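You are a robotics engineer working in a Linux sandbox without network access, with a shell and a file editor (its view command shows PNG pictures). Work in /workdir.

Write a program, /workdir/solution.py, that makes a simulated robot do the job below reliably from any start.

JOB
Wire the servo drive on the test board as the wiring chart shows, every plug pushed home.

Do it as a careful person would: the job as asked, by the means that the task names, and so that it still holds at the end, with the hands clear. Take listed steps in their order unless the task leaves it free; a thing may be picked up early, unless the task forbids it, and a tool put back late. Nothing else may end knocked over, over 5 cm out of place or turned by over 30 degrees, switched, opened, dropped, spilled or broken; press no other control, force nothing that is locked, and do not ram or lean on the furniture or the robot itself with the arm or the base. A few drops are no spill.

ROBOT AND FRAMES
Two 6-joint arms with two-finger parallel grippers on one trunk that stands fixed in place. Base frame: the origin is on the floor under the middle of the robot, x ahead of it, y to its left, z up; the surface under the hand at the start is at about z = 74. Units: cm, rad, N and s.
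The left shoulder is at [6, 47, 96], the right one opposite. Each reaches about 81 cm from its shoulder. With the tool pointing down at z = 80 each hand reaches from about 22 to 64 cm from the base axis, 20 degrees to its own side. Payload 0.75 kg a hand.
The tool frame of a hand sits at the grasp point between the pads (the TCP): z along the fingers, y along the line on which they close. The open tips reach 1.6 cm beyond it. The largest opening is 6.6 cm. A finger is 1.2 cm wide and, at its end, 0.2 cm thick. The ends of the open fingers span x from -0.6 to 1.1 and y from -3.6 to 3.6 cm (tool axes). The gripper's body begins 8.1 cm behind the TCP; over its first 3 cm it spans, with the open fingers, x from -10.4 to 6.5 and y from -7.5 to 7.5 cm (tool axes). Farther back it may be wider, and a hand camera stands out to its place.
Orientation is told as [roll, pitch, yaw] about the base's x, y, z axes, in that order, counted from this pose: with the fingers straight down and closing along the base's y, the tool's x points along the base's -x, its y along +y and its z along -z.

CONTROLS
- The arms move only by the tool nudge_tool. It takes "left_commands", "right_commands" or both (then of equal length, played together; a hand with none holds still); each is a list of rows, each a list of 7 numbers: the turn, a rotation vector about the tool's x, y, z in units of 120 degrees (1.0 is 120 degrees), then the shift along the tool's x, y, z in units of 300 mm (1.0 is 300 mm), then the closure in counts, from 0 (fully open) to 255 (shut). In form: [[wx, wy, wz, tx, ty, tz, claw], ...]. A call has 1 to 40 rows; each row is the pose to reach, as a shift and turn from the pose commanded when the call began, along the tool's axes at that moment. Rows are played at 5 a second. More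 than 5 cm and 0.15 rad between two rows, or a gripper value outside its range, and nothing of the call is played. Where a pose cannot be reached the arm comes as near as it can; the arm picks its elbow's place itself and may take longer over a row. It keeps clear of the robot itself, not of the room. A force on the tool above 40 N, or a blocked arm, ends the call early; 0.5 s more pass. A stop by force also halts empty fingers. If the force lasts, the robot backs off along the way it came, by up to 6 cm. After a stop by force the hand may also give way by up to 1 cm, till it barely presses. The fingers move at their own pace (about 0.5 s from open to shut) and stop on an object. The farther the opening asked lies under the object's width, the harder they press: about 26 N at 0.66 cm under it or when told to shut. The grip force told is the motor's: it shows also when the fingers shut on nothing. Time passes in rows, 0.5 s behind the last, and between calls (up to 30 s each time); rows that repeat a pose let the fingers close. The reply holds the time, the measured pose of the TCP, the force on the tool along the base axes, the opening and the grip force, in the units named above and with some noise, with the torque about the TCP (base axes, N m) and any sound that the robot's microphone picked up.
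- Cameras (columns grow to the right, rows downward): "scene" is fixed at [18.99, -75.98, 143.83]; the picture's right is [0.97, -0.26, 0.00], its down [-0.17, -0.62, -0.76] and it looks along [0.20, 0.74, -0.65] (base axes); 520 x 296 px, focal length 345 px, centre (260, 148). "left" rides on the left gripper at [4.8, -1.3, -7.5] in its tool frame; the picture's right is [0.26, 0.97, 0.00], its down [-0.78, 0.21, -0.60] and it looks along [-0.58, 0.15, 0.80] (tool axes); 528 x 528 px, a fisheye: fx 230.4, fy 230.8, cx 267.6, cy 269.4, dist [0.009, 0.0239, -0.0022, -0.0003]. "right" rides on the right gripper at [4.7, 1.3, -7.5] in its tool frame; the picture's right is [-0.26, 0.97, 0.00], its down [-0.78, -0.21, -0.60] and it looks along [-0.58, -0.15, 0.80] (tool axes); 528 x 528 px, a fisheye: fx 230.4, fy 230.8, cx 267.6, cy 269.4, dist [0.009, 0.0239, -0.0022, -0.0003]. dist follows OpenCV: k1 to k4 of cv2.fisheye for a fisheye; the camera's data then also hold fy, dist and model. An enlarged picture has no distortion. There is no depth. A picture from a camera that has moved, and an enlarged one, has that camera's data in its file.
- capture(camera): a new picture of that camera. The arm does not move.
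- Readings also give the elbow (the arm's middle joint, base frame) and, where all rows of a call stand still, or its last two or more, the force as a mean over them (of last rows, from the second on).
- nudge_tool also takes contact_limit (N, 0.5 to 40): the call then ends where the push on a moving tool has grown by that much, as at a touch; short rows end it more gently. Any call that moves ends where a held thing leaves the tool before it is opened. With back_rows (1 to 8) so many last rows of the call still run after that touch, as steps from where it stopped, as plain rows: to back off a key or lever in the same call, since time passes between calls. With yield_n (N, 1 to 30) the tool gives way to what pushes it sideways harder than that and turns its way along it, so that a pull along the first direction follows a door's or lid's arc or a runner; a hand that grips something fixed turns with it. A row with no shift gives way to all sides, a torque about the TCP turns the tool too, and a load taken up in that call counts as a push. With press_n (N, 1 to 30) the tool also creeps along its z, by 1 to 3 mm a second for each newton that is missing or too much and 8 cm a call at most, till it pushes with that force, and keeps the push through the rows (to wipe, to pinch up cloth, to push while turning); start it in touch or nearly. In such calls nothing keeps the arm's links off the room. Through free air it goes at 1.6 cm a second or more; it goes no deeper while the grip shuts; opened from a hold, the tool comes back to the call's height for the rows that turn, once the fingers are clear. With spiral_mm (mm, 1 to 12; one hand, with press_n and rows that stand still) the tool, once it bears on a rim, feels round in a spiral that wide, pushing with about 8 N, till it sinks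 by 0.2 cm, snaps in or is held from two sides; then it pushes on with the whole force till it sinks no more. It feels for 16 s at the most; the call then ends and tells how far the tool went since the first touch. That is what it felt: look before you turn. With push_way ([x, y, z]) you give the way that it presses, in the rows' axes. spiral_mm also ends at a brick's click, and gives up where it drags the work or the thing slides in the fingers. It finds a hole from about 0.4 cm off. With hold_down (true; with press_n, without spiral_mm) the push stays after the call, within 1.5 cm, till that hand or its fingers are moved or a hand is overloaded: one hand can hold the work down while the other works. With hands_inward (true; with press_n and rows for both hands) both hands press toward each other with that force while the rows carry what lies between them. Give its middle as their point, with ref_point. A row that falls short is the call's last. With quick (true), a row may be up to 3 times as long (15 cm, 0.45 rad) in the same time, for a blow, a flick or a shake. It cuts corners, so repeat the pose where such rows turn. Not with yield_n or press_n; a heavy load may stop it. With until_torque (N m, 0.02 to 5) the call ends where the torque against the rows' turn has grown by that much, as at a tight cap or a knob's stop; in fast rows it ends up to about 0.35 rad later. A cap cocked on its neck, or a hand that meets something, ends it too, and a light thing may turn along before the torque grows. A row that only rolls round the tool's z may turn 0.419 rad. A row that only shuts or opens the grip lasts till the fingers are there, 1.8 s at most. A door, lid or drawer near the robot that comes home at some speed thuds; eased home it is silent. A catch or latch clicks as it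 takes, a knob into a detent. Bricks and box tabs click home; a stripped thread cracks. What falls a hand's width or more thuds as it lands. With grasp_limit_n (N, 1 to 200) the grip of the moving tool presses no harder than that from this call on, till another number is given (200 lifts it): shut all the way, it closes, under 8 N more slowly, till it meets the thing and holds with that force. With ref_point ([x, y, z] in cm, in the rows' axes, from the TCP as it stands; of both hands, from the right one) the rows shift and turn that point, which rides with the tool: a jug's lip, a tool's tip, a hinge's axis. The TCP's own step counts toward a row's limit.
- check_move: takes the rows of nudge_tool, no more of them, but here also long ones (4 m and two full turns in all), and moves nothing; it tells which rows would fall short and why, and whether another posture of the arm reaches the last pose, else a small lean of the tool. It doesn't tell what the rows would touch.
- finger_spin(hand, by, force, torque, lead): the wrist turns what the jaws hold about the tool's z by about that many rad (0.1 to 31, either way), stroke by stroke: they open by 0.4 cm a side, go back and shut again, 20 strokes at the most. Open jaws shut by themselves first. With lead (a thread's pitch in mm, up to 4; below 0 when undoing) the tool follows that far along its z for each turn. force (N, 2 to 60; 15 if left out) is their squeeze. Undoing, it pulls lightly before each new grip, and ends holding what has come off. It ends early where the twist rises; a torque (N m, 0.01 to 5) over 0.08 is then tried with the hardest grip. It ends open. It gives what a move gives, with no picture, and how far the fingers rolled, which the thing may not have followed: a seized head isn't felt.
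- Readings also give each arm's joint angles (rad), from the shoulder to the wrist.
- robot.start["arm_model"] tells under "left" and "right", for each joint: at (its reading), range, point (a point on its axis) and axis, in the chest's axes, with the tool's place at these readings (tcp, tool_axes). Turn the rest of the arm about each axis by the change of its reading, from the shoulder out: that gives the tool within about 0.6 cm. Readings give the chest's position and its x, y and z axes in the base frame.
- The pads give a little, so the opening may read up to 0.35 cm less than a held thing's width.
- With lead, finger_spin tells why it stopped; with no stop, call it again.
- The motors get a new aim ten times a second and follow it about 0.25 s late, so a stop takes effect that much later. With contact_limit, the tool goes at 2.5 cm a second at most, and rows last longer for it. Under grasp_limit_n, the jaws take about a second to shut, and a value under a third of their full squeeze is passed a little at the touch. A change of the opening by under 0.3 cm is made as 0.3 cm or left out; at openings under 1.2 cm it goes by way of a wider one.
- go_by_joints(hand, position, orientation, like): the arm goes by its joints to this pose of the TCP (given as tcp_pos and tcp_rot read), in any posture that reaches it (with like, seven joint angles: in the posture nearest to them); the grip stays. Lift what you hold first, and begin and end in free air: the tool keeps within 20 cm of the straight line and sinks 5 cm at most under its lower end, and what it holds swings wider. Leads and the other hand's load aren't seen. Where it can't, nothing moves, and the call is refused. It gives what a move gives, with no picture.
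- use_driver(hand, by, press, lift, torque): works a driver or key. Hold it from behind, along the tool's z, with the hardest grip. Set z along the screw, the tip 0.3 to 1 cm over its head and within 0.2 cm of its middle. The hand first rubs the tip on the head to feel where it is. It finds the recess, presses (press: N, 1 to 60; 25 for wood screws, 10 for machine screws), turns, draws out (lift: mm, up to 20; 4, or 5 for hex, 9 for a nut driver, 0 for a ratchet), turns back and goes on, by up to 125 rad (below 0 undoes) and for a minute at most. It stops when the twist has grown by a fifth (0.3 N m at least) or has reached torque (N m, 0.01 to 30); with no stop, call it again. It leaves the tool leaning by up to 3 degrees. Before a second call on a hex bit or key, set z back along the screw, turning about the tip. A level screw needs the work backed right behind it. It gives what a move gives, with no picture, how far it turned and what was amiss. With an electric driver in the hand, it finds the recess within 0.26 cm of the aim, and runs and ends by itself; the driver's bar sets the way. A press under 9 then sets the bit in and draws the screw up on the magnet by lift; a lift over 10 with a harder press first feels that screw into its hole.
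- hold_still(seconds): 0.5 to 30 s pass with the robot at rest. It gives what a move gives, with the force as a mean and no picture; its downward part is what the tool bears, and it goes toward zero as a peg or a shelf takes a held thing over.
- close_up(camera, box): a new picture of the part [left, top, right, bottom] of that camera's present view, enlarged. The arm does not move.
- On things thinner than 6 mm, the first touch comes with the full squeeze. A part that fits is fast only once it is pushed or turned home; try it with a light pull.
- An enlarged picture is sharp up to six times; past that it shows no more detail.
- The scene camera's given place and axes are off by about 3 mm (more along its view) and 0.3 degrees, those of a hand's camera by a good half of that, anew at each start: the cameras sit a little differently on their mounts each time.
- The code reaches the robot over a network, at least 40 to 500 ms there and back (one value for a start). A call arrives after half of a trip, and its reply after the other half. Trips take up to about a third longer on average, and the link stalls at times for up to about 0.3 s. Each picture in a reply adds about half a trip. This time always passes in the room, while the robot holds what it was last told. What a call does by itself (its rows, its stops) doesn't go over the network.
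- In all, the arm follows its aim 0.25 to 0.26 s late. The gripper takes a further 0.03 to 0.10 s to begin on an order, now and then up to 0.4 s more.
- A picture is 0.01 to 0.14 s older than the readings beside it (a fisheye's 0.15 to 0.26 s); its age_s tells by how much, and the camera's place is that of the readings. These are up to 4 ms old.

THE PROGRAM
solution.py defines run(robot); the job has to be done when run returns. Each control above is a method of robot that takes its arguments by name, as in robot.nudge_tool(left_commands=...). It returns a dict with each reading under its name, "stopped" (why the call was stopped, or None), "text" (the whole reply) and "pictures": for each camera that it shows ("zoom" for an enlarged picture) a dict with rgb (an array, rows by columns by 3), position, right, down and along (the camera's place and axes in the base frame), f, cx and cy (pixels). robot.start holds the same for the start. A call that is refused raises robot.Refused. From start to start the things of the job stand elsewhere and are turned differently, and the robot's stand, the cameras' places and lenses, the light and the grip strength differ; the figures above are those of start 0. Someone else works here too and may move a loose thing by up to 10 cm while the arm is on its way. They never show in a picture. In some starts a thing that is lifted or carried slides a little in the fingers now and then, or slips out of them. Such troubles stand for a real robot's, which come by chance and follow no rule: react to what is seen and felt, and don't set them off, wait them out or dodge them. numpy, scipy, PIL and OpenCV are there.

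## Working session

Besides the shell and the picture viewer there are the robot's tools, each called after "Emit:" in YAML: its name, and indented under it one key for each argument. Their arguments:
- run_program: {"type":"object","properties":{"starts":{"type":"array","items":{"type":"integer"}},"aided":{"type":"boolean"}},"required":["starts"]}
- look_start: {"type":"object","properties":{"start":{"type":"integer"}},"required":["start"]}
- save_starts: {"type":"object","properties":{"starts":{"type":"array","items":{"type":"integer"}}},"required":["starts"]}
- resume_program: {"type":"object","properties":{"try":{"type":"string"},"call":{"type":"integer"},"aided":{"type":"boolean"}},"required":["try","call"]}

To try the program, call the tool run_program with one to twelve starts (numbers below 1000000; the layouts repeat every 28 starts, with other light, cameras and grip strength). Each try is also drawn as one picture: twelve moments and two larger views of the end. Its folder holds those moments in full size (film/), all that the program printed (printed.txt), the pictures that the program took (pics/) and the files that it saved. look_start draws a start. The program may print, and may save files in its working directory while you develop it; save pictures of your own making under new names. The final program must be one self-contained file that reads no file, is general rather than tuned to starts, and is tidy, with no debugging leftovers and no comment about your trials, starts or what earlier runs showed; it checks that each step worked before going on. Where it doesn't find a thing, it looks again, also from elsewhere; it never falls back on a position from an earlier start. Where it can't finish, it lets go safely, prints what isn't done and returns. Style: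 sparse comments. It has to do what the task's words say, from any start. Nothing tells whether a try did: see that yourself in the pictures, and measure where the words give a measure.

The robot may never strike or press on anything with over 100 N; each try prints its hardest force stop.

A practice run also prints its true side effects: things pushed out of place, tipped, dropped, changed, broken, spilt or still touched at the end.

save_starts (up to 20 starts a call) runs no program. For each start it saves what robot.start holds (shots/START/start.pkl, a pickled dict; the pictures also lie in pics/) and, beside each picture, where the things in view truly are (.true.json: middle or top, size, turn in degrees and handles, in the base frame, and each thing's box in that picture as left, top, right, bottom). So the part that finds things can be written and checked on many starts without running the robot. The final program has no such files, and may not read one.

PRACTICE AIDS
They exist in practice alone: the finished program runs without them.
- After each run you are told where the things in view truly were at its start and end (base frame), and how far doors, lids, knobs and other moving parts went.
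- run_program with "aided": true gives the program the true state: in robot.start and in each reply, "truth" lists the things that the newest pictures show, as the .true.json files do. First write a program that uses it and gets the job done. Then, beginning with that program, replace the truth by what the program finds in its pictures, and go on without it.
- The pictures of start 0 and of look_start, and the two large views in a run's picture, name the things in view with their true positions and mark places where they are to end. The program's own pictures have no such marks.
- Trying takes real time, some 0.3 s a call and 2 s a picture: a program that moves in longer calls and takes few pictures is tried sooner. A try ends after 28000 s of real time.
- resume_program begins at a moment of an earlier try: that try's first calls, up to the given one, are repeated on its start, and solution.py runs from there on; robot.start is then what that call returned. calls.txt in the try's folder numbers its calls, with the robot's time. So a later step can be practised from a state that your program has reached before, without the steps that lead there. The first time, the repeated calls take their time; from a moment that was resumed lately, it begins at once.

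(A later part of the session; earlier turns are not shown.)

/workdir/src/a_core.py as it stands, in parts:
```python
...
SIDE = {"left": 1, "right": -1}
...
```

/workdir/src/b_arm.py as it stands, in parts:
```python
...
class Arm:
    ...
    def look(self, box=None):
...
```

```bash
cd /workdir && ls && cat src/a_core.py
```

```text
S.py
b1.py
b2.py
b3.py
build.py
dev.py
devlog.py
exp.py
fit1.py
kin.py
mk_tmpl.py
mont.py
obs0.pkl
pics
runs
sfm.py
shots
simple.py
solution.py
src
start0
t1.py
t2.py
t3.py
v
views0.pkl
words.txt
"""Wires the servo drive: reads the chart, picks up each plug and pushes it into its labelled socket.

All work is done in the board frame (cm): the origin is the middle socket of the control box,
x points into the sockets, y to the left and z up.
"""
import base64
import zlib

import cv2
import numpy as np
from scipy.spatial.transform import Rotation

SIDE = {"left": 1, "right": -1}
OTHER = {"left": "right", "right": "left"}
EX, EY, EZ = np.eye(3)
TABLE = -4.2
TABLE_IN_BASE = 74.0

SOCKETS = [("POWER", 25.87), ("SENSOR", 20.87), ("POWER", 9.2), ("SENSOR", 4.6), ("LAMP", 0.0),
           ("KEYS", -4.6), ("PEDAL", -9.2), ("PEDAL", -19.12), ("KEYS", -27.09), ("LAMP", -35.53)]
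HOLES = {"POWER": (1.93, 0.99), "SENSOR": (1.33, 0.79), "LAMP": (0.7,), "KEYS": (1.09,), "PEDAL": (1.09,)}

# The lettering of the five labels, 84 x 28 pixels each.
LETTERING = (
@WORDS@
)
WORDS = dict(zip(HOLES, np.frombuffer(zlib.decompress(base64.b64decode(LETTERING)), np.uint8)
                 .reshape(5, 28, 84).astype(np.float32) / 3))


# ---------------------------------------------------------------- geometry

def turn(vector):
    return cv2.Rodrigues(np.asarray(vector, float))[0]


def turn_of(R):
    return Rotation.from_matrix(R).as_rotvec()


def unit(v):
    return v / (np.linalg.norm(v, axis=-1, keepdims=True) + 1e-12)


def wrap(angle):
    return (angle + np.pi) % (2 * np.pi) - np.pi


def frame(R, p):
    T = np.eye(4)
    T[:3, :3], T[:3, 3] = R, p
    return T


def inverse(T):
    return frame(T[:3, :3].T, -T[:3, :3].T @ T[:3, 3])


def apply(T, points):
    return np.asarray(points, float) @ T[:3, :3].T + T[:3, 3]


def shifted(T, by):
    return frame(T[:3, :3], T[:3, 3] + by)


def stepped(T, step):
    """T moved by a shift and a rotation vector along its own axes."""
    return T @ frame(turn(step[3:]), step[:3])


def step_between(A, B):
    D = inverse(A) @ B
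    return np.r_[D[:3, 3], turn_of(D[:3, :3])]


DOWN = np.diag([-1.0, 1.0, -1.0])


def tool_pose(position, yaw=0.0, lean=0.0):
    """Fingers down, leaning forward by lean, with the camera behind them."""
    return frame(turn(EZ * yaw) @ turn(-EY * lean) @ DOWN, position)


def links(hand, q):
    """Shoulder, elbow, wrist and the tool's frame, in the base frame."""
    s = SIDE[hand]
    shoulder = np.array([6.0, 47.0 * s, 96.0])
    R = turn(-EZ * s * q[0]) @ turn(EY * q[1])
    elbow = shoulder + R @ [6.0, 0.0, 30.0]
    R = R @ turn(EY * (q[2] - np.pi / 2))
    wrist = elbow + 30.0 * R[:, 0]
    R = R @ turn(-EX * s * q[3]) @ turn(EY * q[4]) @ turn(-EX * s * q[5])
    return shoulder, elbow, wrist, frame(R @ turn(EY * np.pi / 2), wrist + 19.97 * R[:, 0])


def forward(hand, q):
    return links(hand, q)[3]


def joints_for(hand, T):
    """Joint angles with the elbow up and the wrist bent down; None beyond reach."""
    s = SIDE[hand]
    w = T[:3, 3] - 19.97 * T[:3, 2] - [6.0, 47.0 * s, 96.0]
    upper, crook, d = np.hypot(6, 30), np.arctan2(6, 30), np.linalg.norm(w)
    if not 3.0 < d < upper + 29.99:
        return None
    q0 = -s * np.arctan2(w[1], w[0])
    q1 = np.arctan2(np.hypot(w[0], w[1]), w[2]) - np.arccos((upper ** 2 + d * d - 900) / (2 * upper * d)) - crook
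    q2 = np.pi - np.arccos((upper ** 2 + 900 - d * d) / (60 * upper)) + crook
    M = (turn(-EZ * s * q0) @ turn(EY * (q1 + q2 - np.pi / 2))).T @ T[:3, :3] @ turn(-EY * np.pi / 2)
    return np.array([q0, q1, q2, -s * np.arctan2(M[1, 0], -M[2, 0]), np.arccos(np.clip(M[0, 0], -1, 1)),
                     -s * np.arctan2(M[0, 1], M[0, 2])])


def slopes(function, x, h=1e-4):
    f = function(x)
    return f, np.stack([(function(x + h * e) - f) / h for e in np.eye(len(x))], -1)


def read_joints(reply, hand):
    return np.array(reply[hand + "_joint angles"])[[0, 1, 3, 4, 5, 6]]


def read_pose(reply, hand):
    return frame(Rotation.from_euler("xyz", reply[hand + "_tcp_rot"]).as_matrix() @ DOWN, reply[hand + "_tcp_pos"])


# ---------------------------------------------------------------- pictures

class View:
    """A picture of a hand camera with its lens; T is the camera's frame on the board."""

    def __init__(self, picture, hand, q):
        self.rgb, self.hand, self.q = np.ascontiguousarray(picture["rgb"]), hand, q
        u, _, v = np.linalg.svd(np.array([picture["right"], picture["down"], picture["along"]], float).T)
        self.read = frame(u @ v, picture["position"])
        self.f = np.array([picture["f"], picture.get("fy", picture["f"])])
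        self.c = np.array([picture["cx"], picture["cy"]]) - 0.5
        self.k = np.array(picture["dist"]) if picture.get("model") == "fisheye" else None
        self.T = None

    def stretch(self, angle):
        a = angle * angle
        return 1 + a * (self.k[0] + a * (self.k[1] + a * (self.k[2] + a * self.k[3])))

    def pixels(self, X):
        """Pixels of points given in the camera's own frame."""
        if self.k is None:
            return X[..., :2] / np.maximum(X[..., 2:], 1e-3) * self.f + self.c
        r = np.hypot(X[..., 0], X[..., 1]) + 1e-9
        angle = np.minimum(np.arctan2(r, X[..., 2]), 1.6)
        return X[..., :2] * (angle * self.stretch(angle) / r)[..., None] * self.f + self.c

    def project(self, points, T=None):
        return self.pixels(apply(inverse(self.T if T is None else T), points))

    def shows(self, uv):
        size = np.array(self.rgb.shape[1::-1])
        inside = ((uv > 1) & (uv < size - 2)).all(-1)
        return inside if self.k is None else inside & (np.linalg.norm(uv - size / 2, axis=-1) < 0.49 * size[0])

    def sample(self, points, image=None):
        uv = self.project(points).astype(np.float32)
        return cv2.remap(self.rgb if image is None else image, uv, None, cv2.INTER_CUBIC), self.shows(uv)


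def grid(corner, right, down, columns, rows, pitch):
    v, u = (np.mgrid[:rows, :columns] + 0.5) * pitch
    return np.asarray(corner, float) + u[..., None] * right + v[..., None] * down


def peak(score):
    """Best score and its place (column, row), to a fraction of a pixel; None at the border."""
    _, best, _, (u, v) = cv2.minMaxLoc(score)
    if not (0 < u < score.shape[1] - 1 and 0 < v < score.shape[0] - 1):
        return best, None
    fine = [0.5 * (a - c) / min(a - 2 * b + c, -1e-9) for a, b, c in (score[v, u - 1:u + 2], score[v - 1:v + 2, u])]
    return best, np.array([u, v]) + fine


def match(image, template):
    score = cv2.matchTemplate(image, template, cv2.TM_CCOEFF_NORMED)
    return np.nan_to_num(score, nan=0.0, posinf=0.0, neginf=0.0)


# ---------------------------------------------------------------- the board

PITCH = 0.05


def socket_print(word):
    """Label and hole as they appear on a unit's face: y from 2.5 to -2.5, z from 3 to -1.4."""
    P = grid((0, 2.5, 3.0), -EY, -EZ, 100, 88, PITCH)
    y, z, size = np.abs(P[..., 1]), np.abs(P[..., 2]), HOLES[word]
    outside = np.hypot(y, z) - size[0] / 2 if len(size) == 1 else np.maximum(y - size[0] / 2, z - size[1] / 2)
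    ink = np.clip(0.5 - outside / PITCH, 0, 1).astype(np.float32)
    ink[8:36, 8:92] = WORDS[word]
    return 1 - ink


PRINTS = {word: socket_print(word) for word in HOLES}
PATCHES = [(7, 8, 43, 28), (50, 8, 43, 28), (24, 44, 52, 32)]


def grey_of(view):
    return cv2.cvtColor(view.rgb, cv2.COLOR_RGB2GRAY).astype(np.float32)


def find_marks(view, reach, least=0.8):
    """Label halves and holes near where the view's pose puts them: board points and their pixels."""
    grey, n = grey_of(view), int(round(reach / PITCH))
    points, seen, names = [], [], []
    for index, (word, y) in enumerate(SOCKETS):
        centre = np.array([0.0, y, 1.0])
        uv = view.project([centre, centre + 0.1 * EY, centre + 0.1 * EZ])
        blur = 0.1 / (np.linalg.norm(uv[1:] - uv[0], axis=1) + 1e-9) / PITCH
        if not view.shows(uv[0]) or view.T[0, 3] > -1 or blur.max() > 6:
            continue
        model = cv2.GaussianBlur(PRINTS[word], (0, 0), 0.7 * blur[0] + 0.2, sigmaY=0.7 * blur[1] + 0.2)
        corner = np.array([0, y + 2.5 + n * PITCH, 3 + n * PITCH])
        flat, inside = view.sample(grid(corner, -EY, -EZ, 100 + 2 * n, 88 + 2 * n, PITCH), grey)
        for part, (u, v, w, h) in enumerate(PATCHES):
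            if not inside[v + n:v + n + h, u + n:u + n + w].all():
                continue
            best, at = peak(match(flat[v:v + h + 2 * n, u:u + w + 2 * n], model[v:v + h, u:u + w]))
            if at is not None and best > (least + 0.1 if part == 2 else least):
                point = np.array([0, y + 2.5 - (u + w / 2) * PITCH, 3 - (v + h / 2) * PITCH])
                points.append(point)
                seen.append(view.project(point - np.r_[0, at - n] * PITCH))
                names.append((index, part))
    return np.array(points), np.array(seen), names


def search_board(view):
    """Score and base-frame pose (x, y, z, yaw) of the board; the view's T is in the base frame."""
    pitch, grey = 0.125, grey_of(view)
    small = {word: cv2.GaussianBlur(cv2.resize(image, (40, 35), interpolation=cv2.INTER_AREA), (0, 0), 0.8)[2:31, 2:38]
             for word, image in PRINTS.items()}
    height, found = TABLE_IN_BASE - TABLE, (0.0, None)
    for x in np.arange(37.0, 64.0, 0.75):
        for yaw in np.arange(-0.15, 0.16, 0.05):
            right = -turn(EZ * yaw) @ EY
            corner = np.array([x, -5, height + 5.75]) - 60 * right
            flat, inside = view.sample(grid(corner, right, -EZ, 1040, 77, pitch), grey)
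            flat[~inside] = 0
            flat += np.float32(2) * (np.indices(flat.shape).sum(0) % 2)
            scores = {word: cv2.dilate(np.maximum(match(flat, image) - 0.45, 0), np.ones((5, 5)))
                      for word, image in small.items()}
            total = sum(scores[word][:, int((26 - y) / pitch):][:, :500] for word, y in SOCKETS)
            _, best, _, (u, v) = cv2.minMaxLoc(total)
            best -= 0.02 * abs(v - 24)
            if best > found[0]:
                origin = corner + (u * pitch + 2.25 + 26) * right
                found = (best, np.array([origin[0], origin[1], height + (24 - v) * pitch, yaw]))
    return found


class Calibration:
    """Kalman filter over the board's pose and, for each arm, its joint offsets and its camera's seat."""

    PART = {"left": slice(4, 16), "right": slice(16, 28)}

    def __init__(self):
        arm = [0.02, 0.012, 0.012, 0.035, 0.035, 0.035] + [0.3] * 3 + [0.004] * 3
        self.x = np.r_[48.0, -6.0, TABLE_IN_BASE - TABLE, 0.0, np.zeros(24)]
        self.P = np.diag(np.r_[3.0, 3.0, 0.05, 0.08, arm, arm] ** 2)

    def board(self, x=None):
        x = self.x if x is None else x
        return frame(turn(EZ * x[3]), x[:3])

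    def offsets(self, hand):
        return self.x[self.PART[hand]][:6]

    def true(self, hand, q, read, x=None):
        """Where a frame that rides on the hand truly is on the board."""
        x = self.x if x is None else x
        return inverse(self.board(x)) @ forward(hand, q + x[self.PART[hand]][:6]) @ inverse(forward(hand, q)) @ read

    def camera(self, view, x=None):
        x = self.x if x is None else x
        return stepped(self.true(view.hand, view.q, view.read, x), x[self.PART[view.hand]][6:])

    def joints(self, hand, T):
        q = joints_for(hand, self.board() @ T)
        return None if q is None else q - self.offsets(hand)

    def fit(self, view, points, seen, softness):
        """State, covariance, camera pose and pixel errors that explain one picture's marks."""
        prior = np.r_[self.x, np.zeros(6)]
        spread = np.diag(np.r_[np.zeros(28), [0.04] * 3, [0.0012] * 3] ** 2)
        spread[:28, :28] = self.P
        weight, x = np.linalg.inv(spread), prior.copy()
        used = np.r_[0:4, self.PART[view.hand], 28:34]

        def place(values):
            state = x.copy()
            state[used] = values
            return stepped(self.camera(view, state), state[28:])

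        for soft in softness:
            error, part = slopes(lambda values: (view.project(points, place(values)) - seen).ravel(), x[used])
            J = np.zeros((len(error), 34))
            J[:, used] = part
            w = np.repeat(1 / (1 + (error.reshape(-1, 2) ** 2).sum(1) / soft ** 2), 2) / (0.6 * soft) ** 2
            H = J.T @ (J * w[:, None]) + weight
            x = x - np.linalg.solve(H, J.T @ (w * error) + weight @ (x - prior))
        T = place(x[used])
        return x[:28], np.linalg.inv(H)[:28, :28], T, np.linalg.norm(view.project(points, T) - seen, axis=1)

    def doubt(self, view):
        """How far from their predicted places the marks may lie, in cm."""
        T = self.camera(view)
        y = np.clip(T[1, 3] + np.array([-15, 0, 15]), -36, 26)
        points = apply(inverse(T), np.c_[np.zeros(3), y, np.ones(3)])
        _, J = slopes(lambda x: apply(self.camera(view, x), points).ravel(), self.x)
        return 3 * np.sqrt(np.diag(J @ self.P @ J.T).max())

    def observe(self, view, learn=True, start=None):
        """Sets the view's pose from the labels that it shows; returns the marks that agree with it."""
        view.T = self.camera(view) if start is None else start
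        reach, scale = np.clip(self.doubt(view) + 0.25, 0.4, 1.6), view.f[0] / 230
        for radius, softness in ((reach, (12, 6, 3, 1.5, 0.8)), (0.25, (3, 1.5, 0.8, 0.5, 0.4))):
            points, seen, names = find_marks(view, radius)
            if len(names) < 3:
                view.T = self.camera(view)
                return []
            x, P, view.T, error = self.fit(view, points, seen, np.array(softness) * np.sqrt(scale))
        good = [name for name, e in zip(names, error) if e < 0.8 * scale]
        if len(good) < max(3, 0.6 * len(names)):
            view.T = self.camera(view)
            return []
        if learn and len(good) >= 5:
            self.x, self.P = x, P
        return good

    def acquire(self, view):
        view.T = view.read
        score, pose = search_board(view)
        if score < 1.0:
            return False
        self.x[[0, 1, 3]] = pose[[0, 1, 3]]
        return len(self.observe(view, start=inverse(self.board(pose)) @ view.read)) >= 8
```

```bash
cd /workdir && cat src/b_arm.py && cat exp.py && cat devlog.py && cat build.py && cat dev.py && cat mont.py
```

```text
# ---------------------------------------------------------------- arms

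ROW_SHIFT, ROW_TURN = 4.6, 0.14
JOINT_LOW = np.array([-2.9, -1.7, 0.42, -2.9, 0.22, -2.95])
JOINT_HIGH = np.array([2.9, 1.19, 2.95, 2.9, 2.12, 2.95])
OPEN = 6.6


class Trouble(Exception):
    """A step did not work and has to be tried anew."""


def claw_for(opening):
    return float(np.clip(255 * (1 - opening / OPEN), 0, 255))


def blend(A, B, share):
    return frame(turn(share * turn_of(B[:3, :3] @ A[:3, :3].T)) @ A[:3, :3], A[:3, 3] + share * (B[:3, 3] - A[:3, 3]))


def line(A, B, shift, angle):
    step = step_between(A, B)
    n = int(max(1, np.ceil(np.linalg.norm(step[:3]) / shift), np.ceil(np.linalg.norm(step[3:]) / angle)))
    return [blend(A, B, k / n) for k in range(1, n + 1)]


class Arm:
    """Moves one arm in the board frame, leading each joint by the lag that its friction causes."""

    def __init__(self, robot, hand, calibration):
        self.robot, self.hand, self.cal, self.side = robot, hand, calibration, SIDE[hand]
        self.reply = robot.start
        self.aim = read_pose(self.reply, hand)
        self.aim_known = False
        self.claw = 0.0
        self.way = np.ones(6)

    def joints(self):
        rough, fine = read_joints(self.reply, self.hand), joints_for(self.hand, read_pose(self.reply, self.hand))
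        return fine if fine is not None and np.abs(fine - rough).max() < 0.02 else rough

    def pose(self):
        return self.cal.true(self.hand, self.joints(), read_pose(self.reply, self.hand))

    def width(self):
        return self.reply[self.hand + "_gripper_width"]

    def force(self):
        return self.cal.board()[:3, :3].T @ np.array(self.reply[self.hand + "_ft_force"])

    def reaches(self, T, spare=0.0):
        q = self.cal.joints(self.hand, T)
        return q is not None and (q > JOINT_LOW + spare).all() and (q < JOINT_HIGH - spare).all()

    def lag(self, q, way):
        """How far each joint stops from its command after moving up (way 1) or down (way -1)."""
        shoulder, _, wrist, _ = links(self.hand, q)
        lifting = 0.0009 * np.linalg.norm((wrist - shoulder)[:2])
        return np.where(way > 0, [-0.003, 0.003, -0.003, -0.002, -0.003, -0.002],
                        [0.003, lifting, 0.013, 0.004, 0.004, 0.002])

    def play(self, aims, **options):
        """Plays commanded poses of the base frame; returns why the robot stopped early, if it did."""
        poses, last = [], self.aim
        for aim in aims:
            poses += line(last, aim, ROW_SHIFT, ROW_TURN)
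            last = aim
        for k in range(0, len(poses), 40):
            steps = [step_between(self.aim, T) for T in poses[k:k + 40]]
            rows = [[*map(float, s[3:] / (2 * np.pi / 3)), *map(float, s[:3] / 30), self.claw] for s in steps]
            self.reply = self.robot.nudge_tool(**{self.hand + "_commands": rows}, **options)
            self.aim = poses[k:k + 40][-1]
            if self.reply["stopped"]:
                self.aim, self.aim_known = read_pose(self.reply, self.hand), False
                return self.reply["stopped"]
        return None

    def commands(self, poses):
        last, aims = self.joints(), []
        for T in poses:
            q = self.cal.joints(self.hand, T)
            if q is None:
                raise Trouble("a pose is out of reach")
            moved = np.abs(q - last) > 0.002
            self.way = np.where(moved, np.sign(q - last), self.way)
            last = np.where(moved, q, last)
            aims.append(forward(self.hand, q - self.lag(q, self.way)))
        return aims

    def move(self, *poses, shift=2.6, angle=0.11, settle=1, **options):
        path, last = [], self.pose()
        for T in poses:
            path += line(last, T, shift, angle)
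            last = T
        return self.play(self.commands(path + [last] * settle), **options)

    def jump(self, T):
        """Goes by joints to a pose in free air, which also makes the commanded pose known."""
        q = self.cal.joints(self.hand, T)
        if q is None:
            raise Trouble("a pose is out of reach")
        aim = forward(self.hand, q)
        self.reply = self.robot.go_by_joints(
            hand=self.hand, position=aim[:3, 3].tolist(), like=np.insert(q, 2, 0.0).tolist(),
            orientation=Rotation.from_matrix(aim[:3, :3] @ DOWN).as_euler("xyz").tolist())
        self.aim, self.aim_known = aim, not self.reply["stopped"]

    def grip(self, opening, **options):
        self.claw = claw_for(opening)
        return self.play([self.aim] * 2, **options)

    def look(self, box=None):
        if box is None:
            picture = self.robot.capture(camera=self.hand)["pictures"][self.hand]
        else:
            picture = self.robot.close_up(camera=self.hand, box=[int(v) for v in box])["pictures"]["zoom"]
        view = View(picture, self.hand, self.joints())
        view.T = self.cal.camera(view)
        return view
def calibrate(robot):
    cal=Calibration();A={h:Arm(robot,h,cal) for h in SIDE}
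    for h,a in A.items(): a.jump(inverse(cal.board())@tool_pose([30,30*a.side,98],0,0.5))
    for h,a in A.items():
        a.move(inverse(cal.board())@tool_pose([31,8*a.side-3,94],0,0.9),settle=2);v=a.look()
        if h=='left': say('acq',cal.acquire(v),cal.x[:4])
        else: say(len(cal.observe(v)))
        for p,yaw,lean in (([-12,4*a.side,10],0,0.8),([-11,14*a.side-4,7],0,0.45),([-16,20*a.side-4,10],0.9*a.side,0.45),([-20,26*a.side,20],0,0.5)):
            a.move(tool_pose(p,yaw,lean),settle=2);v=a.look();say(h,len(cal.observe(v)),step_between(tool_pose(p,yaw,lean),a.pose()))
    return cal,A
def plugs(robot,cal):
    out={}
    for t in robot.start['truth']:
        if 'plug' in t['name']:
            out.setdefault(t['name'][:-5],[]).append((apply(inverse(cal.board()),t['centre']),np.radians(t['yaw'])+np.pi/2-cal.x[3]))
    return {k:sorted(v,key=lambda p:-p[0][1]) for k,v in out.items()}
def zoomat(a,P,half):
    v=a.view0;uv=v.project(P,a.cal.camera(View(dict(a.pic),a.hand,a.joints())));return a.look([*(uv-half),*(uv+half)])
def main(robot):
    cal,A=calibrate(robot);PL=plugs(robot,cal)
    for h in SIDE:
        a=A[h]
        for claw in (60,110,140,170,200,255,0):
            a.claw=claw;a.play([a.aim]*3);say(claw,a.width());a.look()
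    a=A['right']
    for col in PL:
        P,yaw=PL[col][1]
        for back,up,y2,lean in ((3,9,0,0.7),(-1,9,yaw,0.3)):
            T=tool_pose(P+up*EZ+back*np.array([np.cos(y2),np.sin(y2),0]),y2,lean)
            if not a.reaches(T): say('no',col);continue
            a.move(T,settle=2);v=a.look();n=len(cal.observe(v));uv=v.project(P);a.look([*(uv-60),*(uv+60)]);robot.note(col=col,P=P,yaw=yaw,T=v.T,n=n)
    a.move(tool_pose([-20,-26,20],0,0.5))
    a=A['left'];P,yaw=PL['blue'][0];d=np.array([np.cos(yaw),np.sin(yaw),0])
    G=tool_pose(P+EZ*0.8-0.4*d,yaw,0.45);a.claw=claw_for(3.4)
    a.move(shifted(G,6*EZ),settle=2);a.look();a.move(shifted(G,1.5*EZ),settle=2);a.look()
    for k in range(8):
        a.move(shifted(G,(1.0-0.3*k)*EZ));say('down',1-0.3*k,a.pose()[:3,3]-G[:3,3],a.force())
    a.look();a.grip(0);say(a.reply['text']);v=a.look();say(a.pose()[:3,3]-G[:3,3])
    a.move(shifted(G,5*EZ),settle=2);v=a.look();uv=v.project(apply(a.pose(),[-0.5,0,0.8]));a.look([*(uv-60),*(uv+60)])
    a.move(shifted(G,8*EZ),tool_pose([-7,-2,3],0,0.45),settle=2);v=a.look();say(len(cal.observe(v)),a.width());a.look([*(uv-60),*(uv+60)])
    robot.note(x=cal.x,P=cal.P)
import pickle
class Logged:
    def __init__(s,robot):
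        s.r=robot;s.Refused=robot.Refused;s.start=robot.start;s.log=[];s.add('start',{},robot.start)
    def add(s,name,kw,r):
        e={k:v for k,v in r.items() if k!='pictures'}
        e['pictures']={c:{k:v for k,v in p.items() if k!='rgb'} for c,p in r.get('pictures',{}).items()}
        s.log.append((name,kw,e))
        if 'truth' in r: s.truth=r['truth']
    def note(s,**kw): s.log.append(('note',kw,{}))
    def __getattr__(s,name):
        def f(**kw):
            r=getattr(s.r,name)(**kw);s.add(name,kw,r);return r
        return f
    def save(s): pickle.dump(s.log,open('log.pkl','wb'))
OUT=open('o.txt','w')
def say(*a): print(*a,file=OUT,flush=True)
np.set_printoptions(precision=2,suppress=True,linewidth=200)
def run(robot):
    robot=Logged(robot)
    try: main(robot)
    finally: robot.save()
import sys,glob
def core(parts='abcdefgh'):
    s='\n\n'.join(open(f).read() for f in sorted(glob.glob('src/*.py')) if f[4] in parts)
    return s.replace('@WORDS@',open('words.txt').read())
if __name__=='__main__':
    s=core();open('S.py','w').write(s)
    for f in sys.argv[1:]: s+='\n\n'+open(f).read()
    open('solution.py','w').write(s)
import pickle,glob,json,cv2,numpy as np
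from kin import *
from mont import mont
np.set_printoptions(precision=3,suppress=True,linewidth=200)
def load(run):
    """log entries with their pictures' files attached"""
    log=pickle.load(open(run+'/log.pkl','rb'))
    files=sorted(glob.glob(run+'/pics/*.png'),key=lambda f:int(f.split('/')[-1].split('_')[0]))
    later=[f for f in files if not f.split('/')[-1].startswith('000_')];k=0
    for name,kw,e in log:
        for c,p in e.get('pictures',{}).items():
            if name=='start': p['file']=f'{run}/pics/000_{c}.png'
            else:
                p['file']=later[k] if k<len(later) else None;k+=1
                assert p['file'] is None or p['file'].endswith(c+'.png'),(p['file'],c)
    return log
def withrgb(p):
    return dict(p,rgb=cv2.imread(p['file'])[:,:,::-1].copy())
class Cam:
    def __init__(s,p):
        s.p=np.array(p['position'],float);R=np.array([p['right'],p['down'],p['along']],float).T
        u,_,v=np.linalg.svd(R);s.R=u@v
        s.f=np.array([p['f'],p.get('fy',p['f'])]);s.c=np.array([p['cx'],p['cy']])-0.5
        s.k=np.array(p['dist']) if p.get('model')=='fisheye' else None
    def proj(s,P,R=None,p=None):
        X=(np.asarray(P)-(s.p if p is None else p))@(s.R if R is None else R)
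        if s.k is None: return X[...,:2]/np.maximum(X[...,2:],1e-6)*s.f+s.c
        r=np.hypot(X[...,0],X[...,1])+1e-12;t=np.arctan2(r,X[...,2]);t2=t*t
        d=t*(1+t2*(s.k[0]+t2*(s.k[1]+t2*(s.k[2]+t2*s.k[3]))))
        return X[...,:2]*(d/r)[...,None]*s.f+s.c
    def ray(s,uv):
        m=(np.asarray(uv,float)-s.c)/s.f
        if s.k is None: X=np.concatenate([m,np.ones(m.shape[:-1]+(1,))],-1)
        else:
            d=np.linalg.norm(m,axis=-1)+1e-12;t=d.copy()
            for _ in range(8):
                t2=t*t;t=d/(1+t2*(s.k[0]+t2*(s.k[1]+t2*(s.k[2]+t2*s.k[3]))))
            X=np.concatenate([m*(np.sin(t)/d)[...,None],np.cos(t)[...,None]],-1)
        return X/np.linalg.norm(X,axis=-1,keepdims=True)@s.R.T
import sys,cv2,numpy as np
def mont(files,cols,out,scale=1):
    ims=[cv2.imread(f) if isinstance(f,str) else f for f in files]
    ims=[cv2.resize(i,None,fx=scale,fy=scale,interpolation=cv2.INTER_CUBIC if scale>1 else cv2.INTER_AREA) for i in ims]
    h=max(i.shape[0] for i in ims);w=max(i.shape[1] for i in ims)
    rows=(len(ims)+cols-1)//cols
    M=np.zeros((rows*h,cols*w,3),np.uint8)
    for k,i in enumerate(ims): M[k//cols*h:k//cols*h+i.shape[0],k%cols*w:k%cols*w+i.shape[1]]=i
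    cv2.imwrite(out,M)
if __name__=='__main__':
    mont(sys.argv[4:],int(sys.argv[2]),sys.argv[1],float(sys.argv[3]))
```

```bash
cd /workdir && python3 - <<'E'
s=open('src/b_arm.py').read()
s=s.replace('''    def look(self, box=None):
        if box is None:
            picture = self.robot.capture(camera=self.hand)["pictures"][self.hand]
        else:
            picture = self.robot.close_up(camera=self.hand, box=[int(v) for v in box])["pictures"]["zoom"]
''','''    def look(self, centre=None, half=60):
        """A new picture, or an enlarged one of the square around that pixel."""
        if centre is None:
            picture = self.robot.capture(camera=self.hand)["pictures"][self.hand]
        else:
            u, v = (int(c) for c in np.clip(centre, half, 528 - half))
            box = [u - half, v - half, u + half, v + half]
            picture = self.robot.close_up(camera=self.hand, box=box)["pictures"]["zoom"]
''')
open('src/b_arm.py','w').write(s)
s=open('exp.py').read()
s=s.replace("a.look([*(uv-60),*(uv+60)])","a.look(uv)").replace("for h in SIDE:\n        a=A[h]\n        for claw","for h in []:\n        a=A[h]\n        for claw")
s=s.replace("((3,9,0,0.7),(-1,9,yaw,0.3))","((-5,5,0,0.6),(-1,5,yaw,0.3))")
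open('exp.py','w').write(s)
E
python3 build.py devlog.py exp.py; ls runs/008_start0/pics; cat runs/008_start0/o.txt
```

```text
000_left.json
000_left.png
000_right.json
000_right.png
000_scene.json
000_scene.png
005_left.json
005_left.png
008_left.json
008_left.png
010_left.json
010_left.png
013_left.json
013_left.png
015_left.json
015_left.png
018_right.json
018_right.png
020_right.json
020_right.png
023_right.json
023_right.png
025_right.json
025_right.png
028_right.json
028_right.png
030_left.json
030_left.png
032_left.json
032_left.png
035_left.json
035_left.png
037_left.json
037_left.png
039_left.json
039_left.png
042_left.json
042_left.png
044_left.json
044_left.png
046_right.json
046_right.png
049_right.json
049_right.png
051_right.json
051_right.png
053_right.json
053_right.png
056_right.json
056_right.png
058_right.json
058_right.png
060_right.json
060_right.png
063_right.json
063_right.png
acq True [53.5  -5.43 78.2   0.04]
left 24 [ 0.03  0.43  0.36 -0.   -0.01 -0.  ]
left 5 [ 0.19  0.03  0.16 -0.    0.    0.  ]
left 7 [ 0.29 -0.19 -0.17  0.    0.    0.  ]
left 20 [ 0.07  0.15  0.24 -0.    0.   -0.  ]
9
right 27 [0.05 0.34 0.13 0.   0.01 0.01]
right 4 [ 0.05 -0.08  0.27  0.    0.    0.  ]
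right 6 [ 0.07 -0.59  0.02  0.01  0.    0.  ]
right 23 [ 0.01  0.03  0.25  0.   -0.    0.  ]
60 5.02
110 3.8
140 3.0
170 2.2
200 1.41
255 0.0
0 6.61
60 5.02
110 3.8
140 3.0
170 2.2
200 1.41
255 0.0
0 6.57
```

Emit:
run_program:
  starts: [0]
  aided: true

```text
start 0: the program crashed; ended at 116 s after 71 calls; force stops 1, the hardest at 40 N; side effects: sd pedal lead a is still touched; picture: runs/009_start0/film.png
truly, at the start (base frame, cm): black lead middle [46.7, -7.6, 74.3]; black plug middle [45.5, 11.6, 74.7], turned 3.0 degrees; black plug middle [47.8, -26.9, 74.7], turned -177.0 degrees; yellow lead middle [39.9, -17.6, 74.3]; yellow plug middle [39.5, 1.7, 74.7], turned 1.0 degrees; yellow plug middle [40.0, -36.9, 74.7], turned -179.0 degrees; blue lead middle [35.7, -4.4, 74.4]; blue plug middle [35.0, 14.7, 74.8], turned 7.0 degrees; blue plug middle [31.0, -22.8, 74.8], turned 156.0 degrees; green lead middle [33.9, -15.6, 74.4]; green plug middle [35.5, 3.9, 74.8], turned -5.0 degrees; green plug middle [32.0, -35.1, 74.8], turned 175.0 degrees; red lead middle [30.6, 0.2, 74.3]; red plug middle [32.4, 26.3, 74.8], turned -4.0 degrees; red plug middle [28.5, -25.9, 74.8], turned 177.0 degrees; wiring chart middle [75.0, -1.7, 87.3], turned -89.0 degrees
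truly, at the end (base frame, cm): black lead middle [46.7, -7.6, 74.3]; black plug middle [45.5, 11.6, 74.7], turned 3.0 degrees; black plug middle [47.8, -26.9, 74.7], turned -177.0 degrees; yellow lead middle [39.9, -17.6, 74.3]; yellow plug middle [40.0, -36.9, 74.7], turned -179.0 degrees; blue lead middle [35.2, -4.2, 76.6]; blue plug middle [35.3, 14.5, 80.4], turned 8.0 degrees; blue plug middle [31.2, -22.7, 74.8], turned 159.0 degrees; green lead middle [33.9, -15.6, 74.4]; green plug middle [35.5, 3.9, 74.8], turned -5.0 degrees; green plug middle [32.0, -35.1, 74.8], turned 175.0 degrees; red lead middle [30.6, 0.2, 74.3]; red plug middle [32.4, 26.3, 74.8], turned -4.0 degrees; red plug middle [28.5, -25.9, 74.8], turned 177.0 degrees; wiring chart middle [75.0, -1.7, 87.3], turned -89.0 degrees
Traceback (most recent call last):
  File "solution.py", line 504, in run
    try: main(robot)
         ~~~~^^^^^^^
  File "solution.py", line 547, in main
    a.move(shifted(G,8*EZ),tool_pose([-7,-2,3],0,0.45),settle=2);v=a.look();say(len(cal.observe(v)),a.width());a.look(uv)
    ~~~~~~^^^^^^^^^^^^^^^^^^^^^^^^^^^^^^^^^^^^^^^^^^^^^^^^^^^^^^
  File "solution.py", line 454, in move
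    return self.play(self.commands(path + [last] * settle), **options)
                     ~~~~~~~~~~~~~^^^^^^^^^^^^^^^^^^^^^^^^
  File "solution.py", line 442, in commands
    raise Trouble("a pose is out of reach")
<run_path>.Trouble: a pose is out of reach
```

```bash
cd /workdir && cat runs/009_start0/o.txt | cut -c1-400; ls runs/009_start0/pics | grep png | tr '\n' ' '; python3 mont.py v/a.png 4 0.75 $(ls runs/009_start0/pics/*zoom.png | head -12)
```

```text
acq True [53.49 -5.4  78.2   0.04]
left 24 [ 0.02  0.48  0.35 -0.   -0.   -0.  ]
left 5 [ 0.17 -0.02  0.19 -0.    0.   -0.  ]
left 7 [ 0.35 -0.22 -0.23  0.01 -0.    0.  ]
left 21 [ 0.03  0.1   0.33 -0.    0.01 -0.  ]
9
right 27 [0.08 0.38 0.19 0.01 0.01 0.  ]
right 4 [ 0.05 -0.06  0.25  0.    0.01 -0.  ]
right 6 [ 0.15 -0.46  0.06  0.    0.   -0.01]
right 23 [0.01 0.09 0.28 0.   0.   0.01]
down 1.0 [0.12 0.08 0.89] [-7.56  8.97  4.2 ]
down 0.7 [ 0.   -0.02  0.63] [-7.16  8.98  4.  ]
down 0.4 [ 0.01 -0.04  0.31] [-7.63  7.67  3.4 ]
down 0.10000000000000009 [ 0.06 -0.06  0.26] [ 2.38 -4.46 10.2 ]
down -0.19999999999999996 [ 0.06 -0.06  0.26] [ 3.03 -7.25 14.2 ]
down -0.5 [ 0.09 -0.04  0.26] [ 1.88 -4.77 17.8 ]
down -0.7999999999999998 [ 0.09 -0.04  0.26] [-1.37 -1.52 22.5 ]
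down -1.1 [ 0.1  -0.06  0.25] [-11.78  10.    24.8 ]
t: 113.3
left_tcp_pos: [35.46, 15.17, 76.08]
left_tcp_rot: [0.017, -0.475, 1.716]
left_ft_force: [-0.8, 1.3, -0.3]
left_mean force: [-11.74, 10.66, 26.83]
left_moment: [-0.21, -0.19, -0.08]
left_gripper_width: 2.93
left_gripper_force: 0.0
left_joint angles: [0.92, 0.864, 0.0, 1.312, -0.211, 1.398, 2.721]
left_elbow: [22.2, 25.81, 111.01]
right_tcp_pos: [33.4, -35.7, 97.71]
right_tcp_rot: [0.056, -0.476, -0.351]
right_ft_force: [1.0, 0.0, -0.5]
right_mean force: [6.36, 6.56, 0.07]
right_moment: [0.09, -0.11, 0.05]
right_gripper_width: 6.61
right_gripper_force: 0.0
right_joint angles: [0.628, -0.368, 0.0, 2.304, -0.449, 0.93, 1.185]
right_elbow: [1.7, -50.1, 126.08]
left joints allow a turn about the tool's z of: [5.76, -0.349]
chest position: [0.0, -0.0, 96.0]
chest axes: [[1.0, 0.0, 0.0], [0.0, 1.0, 0.0], [0.0, 0.0, 1.0]]
stops so far: 1, the hardest at 40 N
stopped in row 1 (left hand): the force on the tool passed its limit at 40 N (the readings are from after the stop); the commanded pose is now the measured one
[ 0.25 -0.1   0.28]
000_left.png 000_right.png 000_scene.png 005_left.png 008_left.png 010_left.png 013_left.png 015_left.png 018_right.png 020_right.png 023_right.png 025_right.png 028_right.png 030_right.png 031_zoom.png 034_right.png 035_zoom.png 037_right.png 039_zoom.png 041_right.png 043_zoom.png 045_right.png 046_zoom.png 049_right.png 050_zoom.png 053_right.png 054_zoom.png 057_right.png 058_zoom.png 061_right.png 062_zoom.png 065_right.png 066_zoom.png 070_left.png 073_left.png 083_left.png 085_left.png 088_left.png 089_zoom.png 
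```

View /workdir/v/a.png

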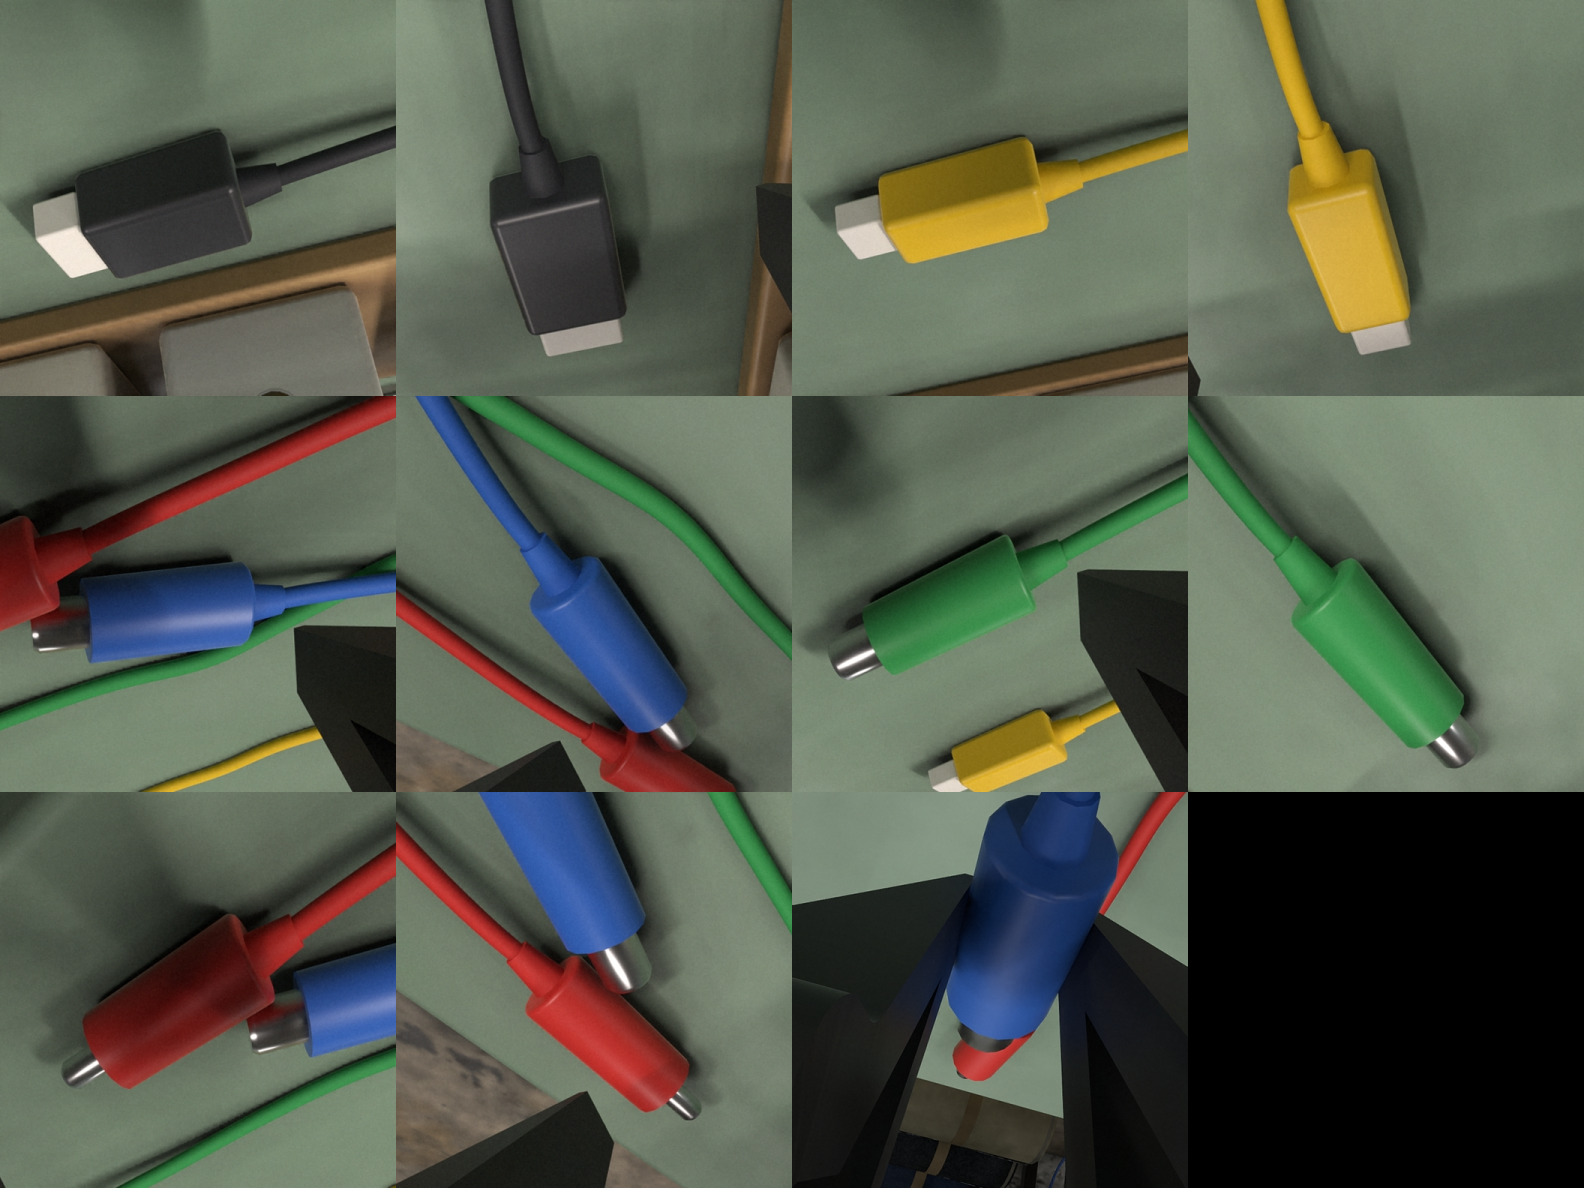

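```bash
cd /workdir && P=runs/009_start0/pics; python3 mont.py v/a.png 3 1 $P/070_left.png $P/073_left.png $P/083_left.png $P/085_left.png $P/088_left.png $P/089_zoom.png
```

```text
(no output)
```

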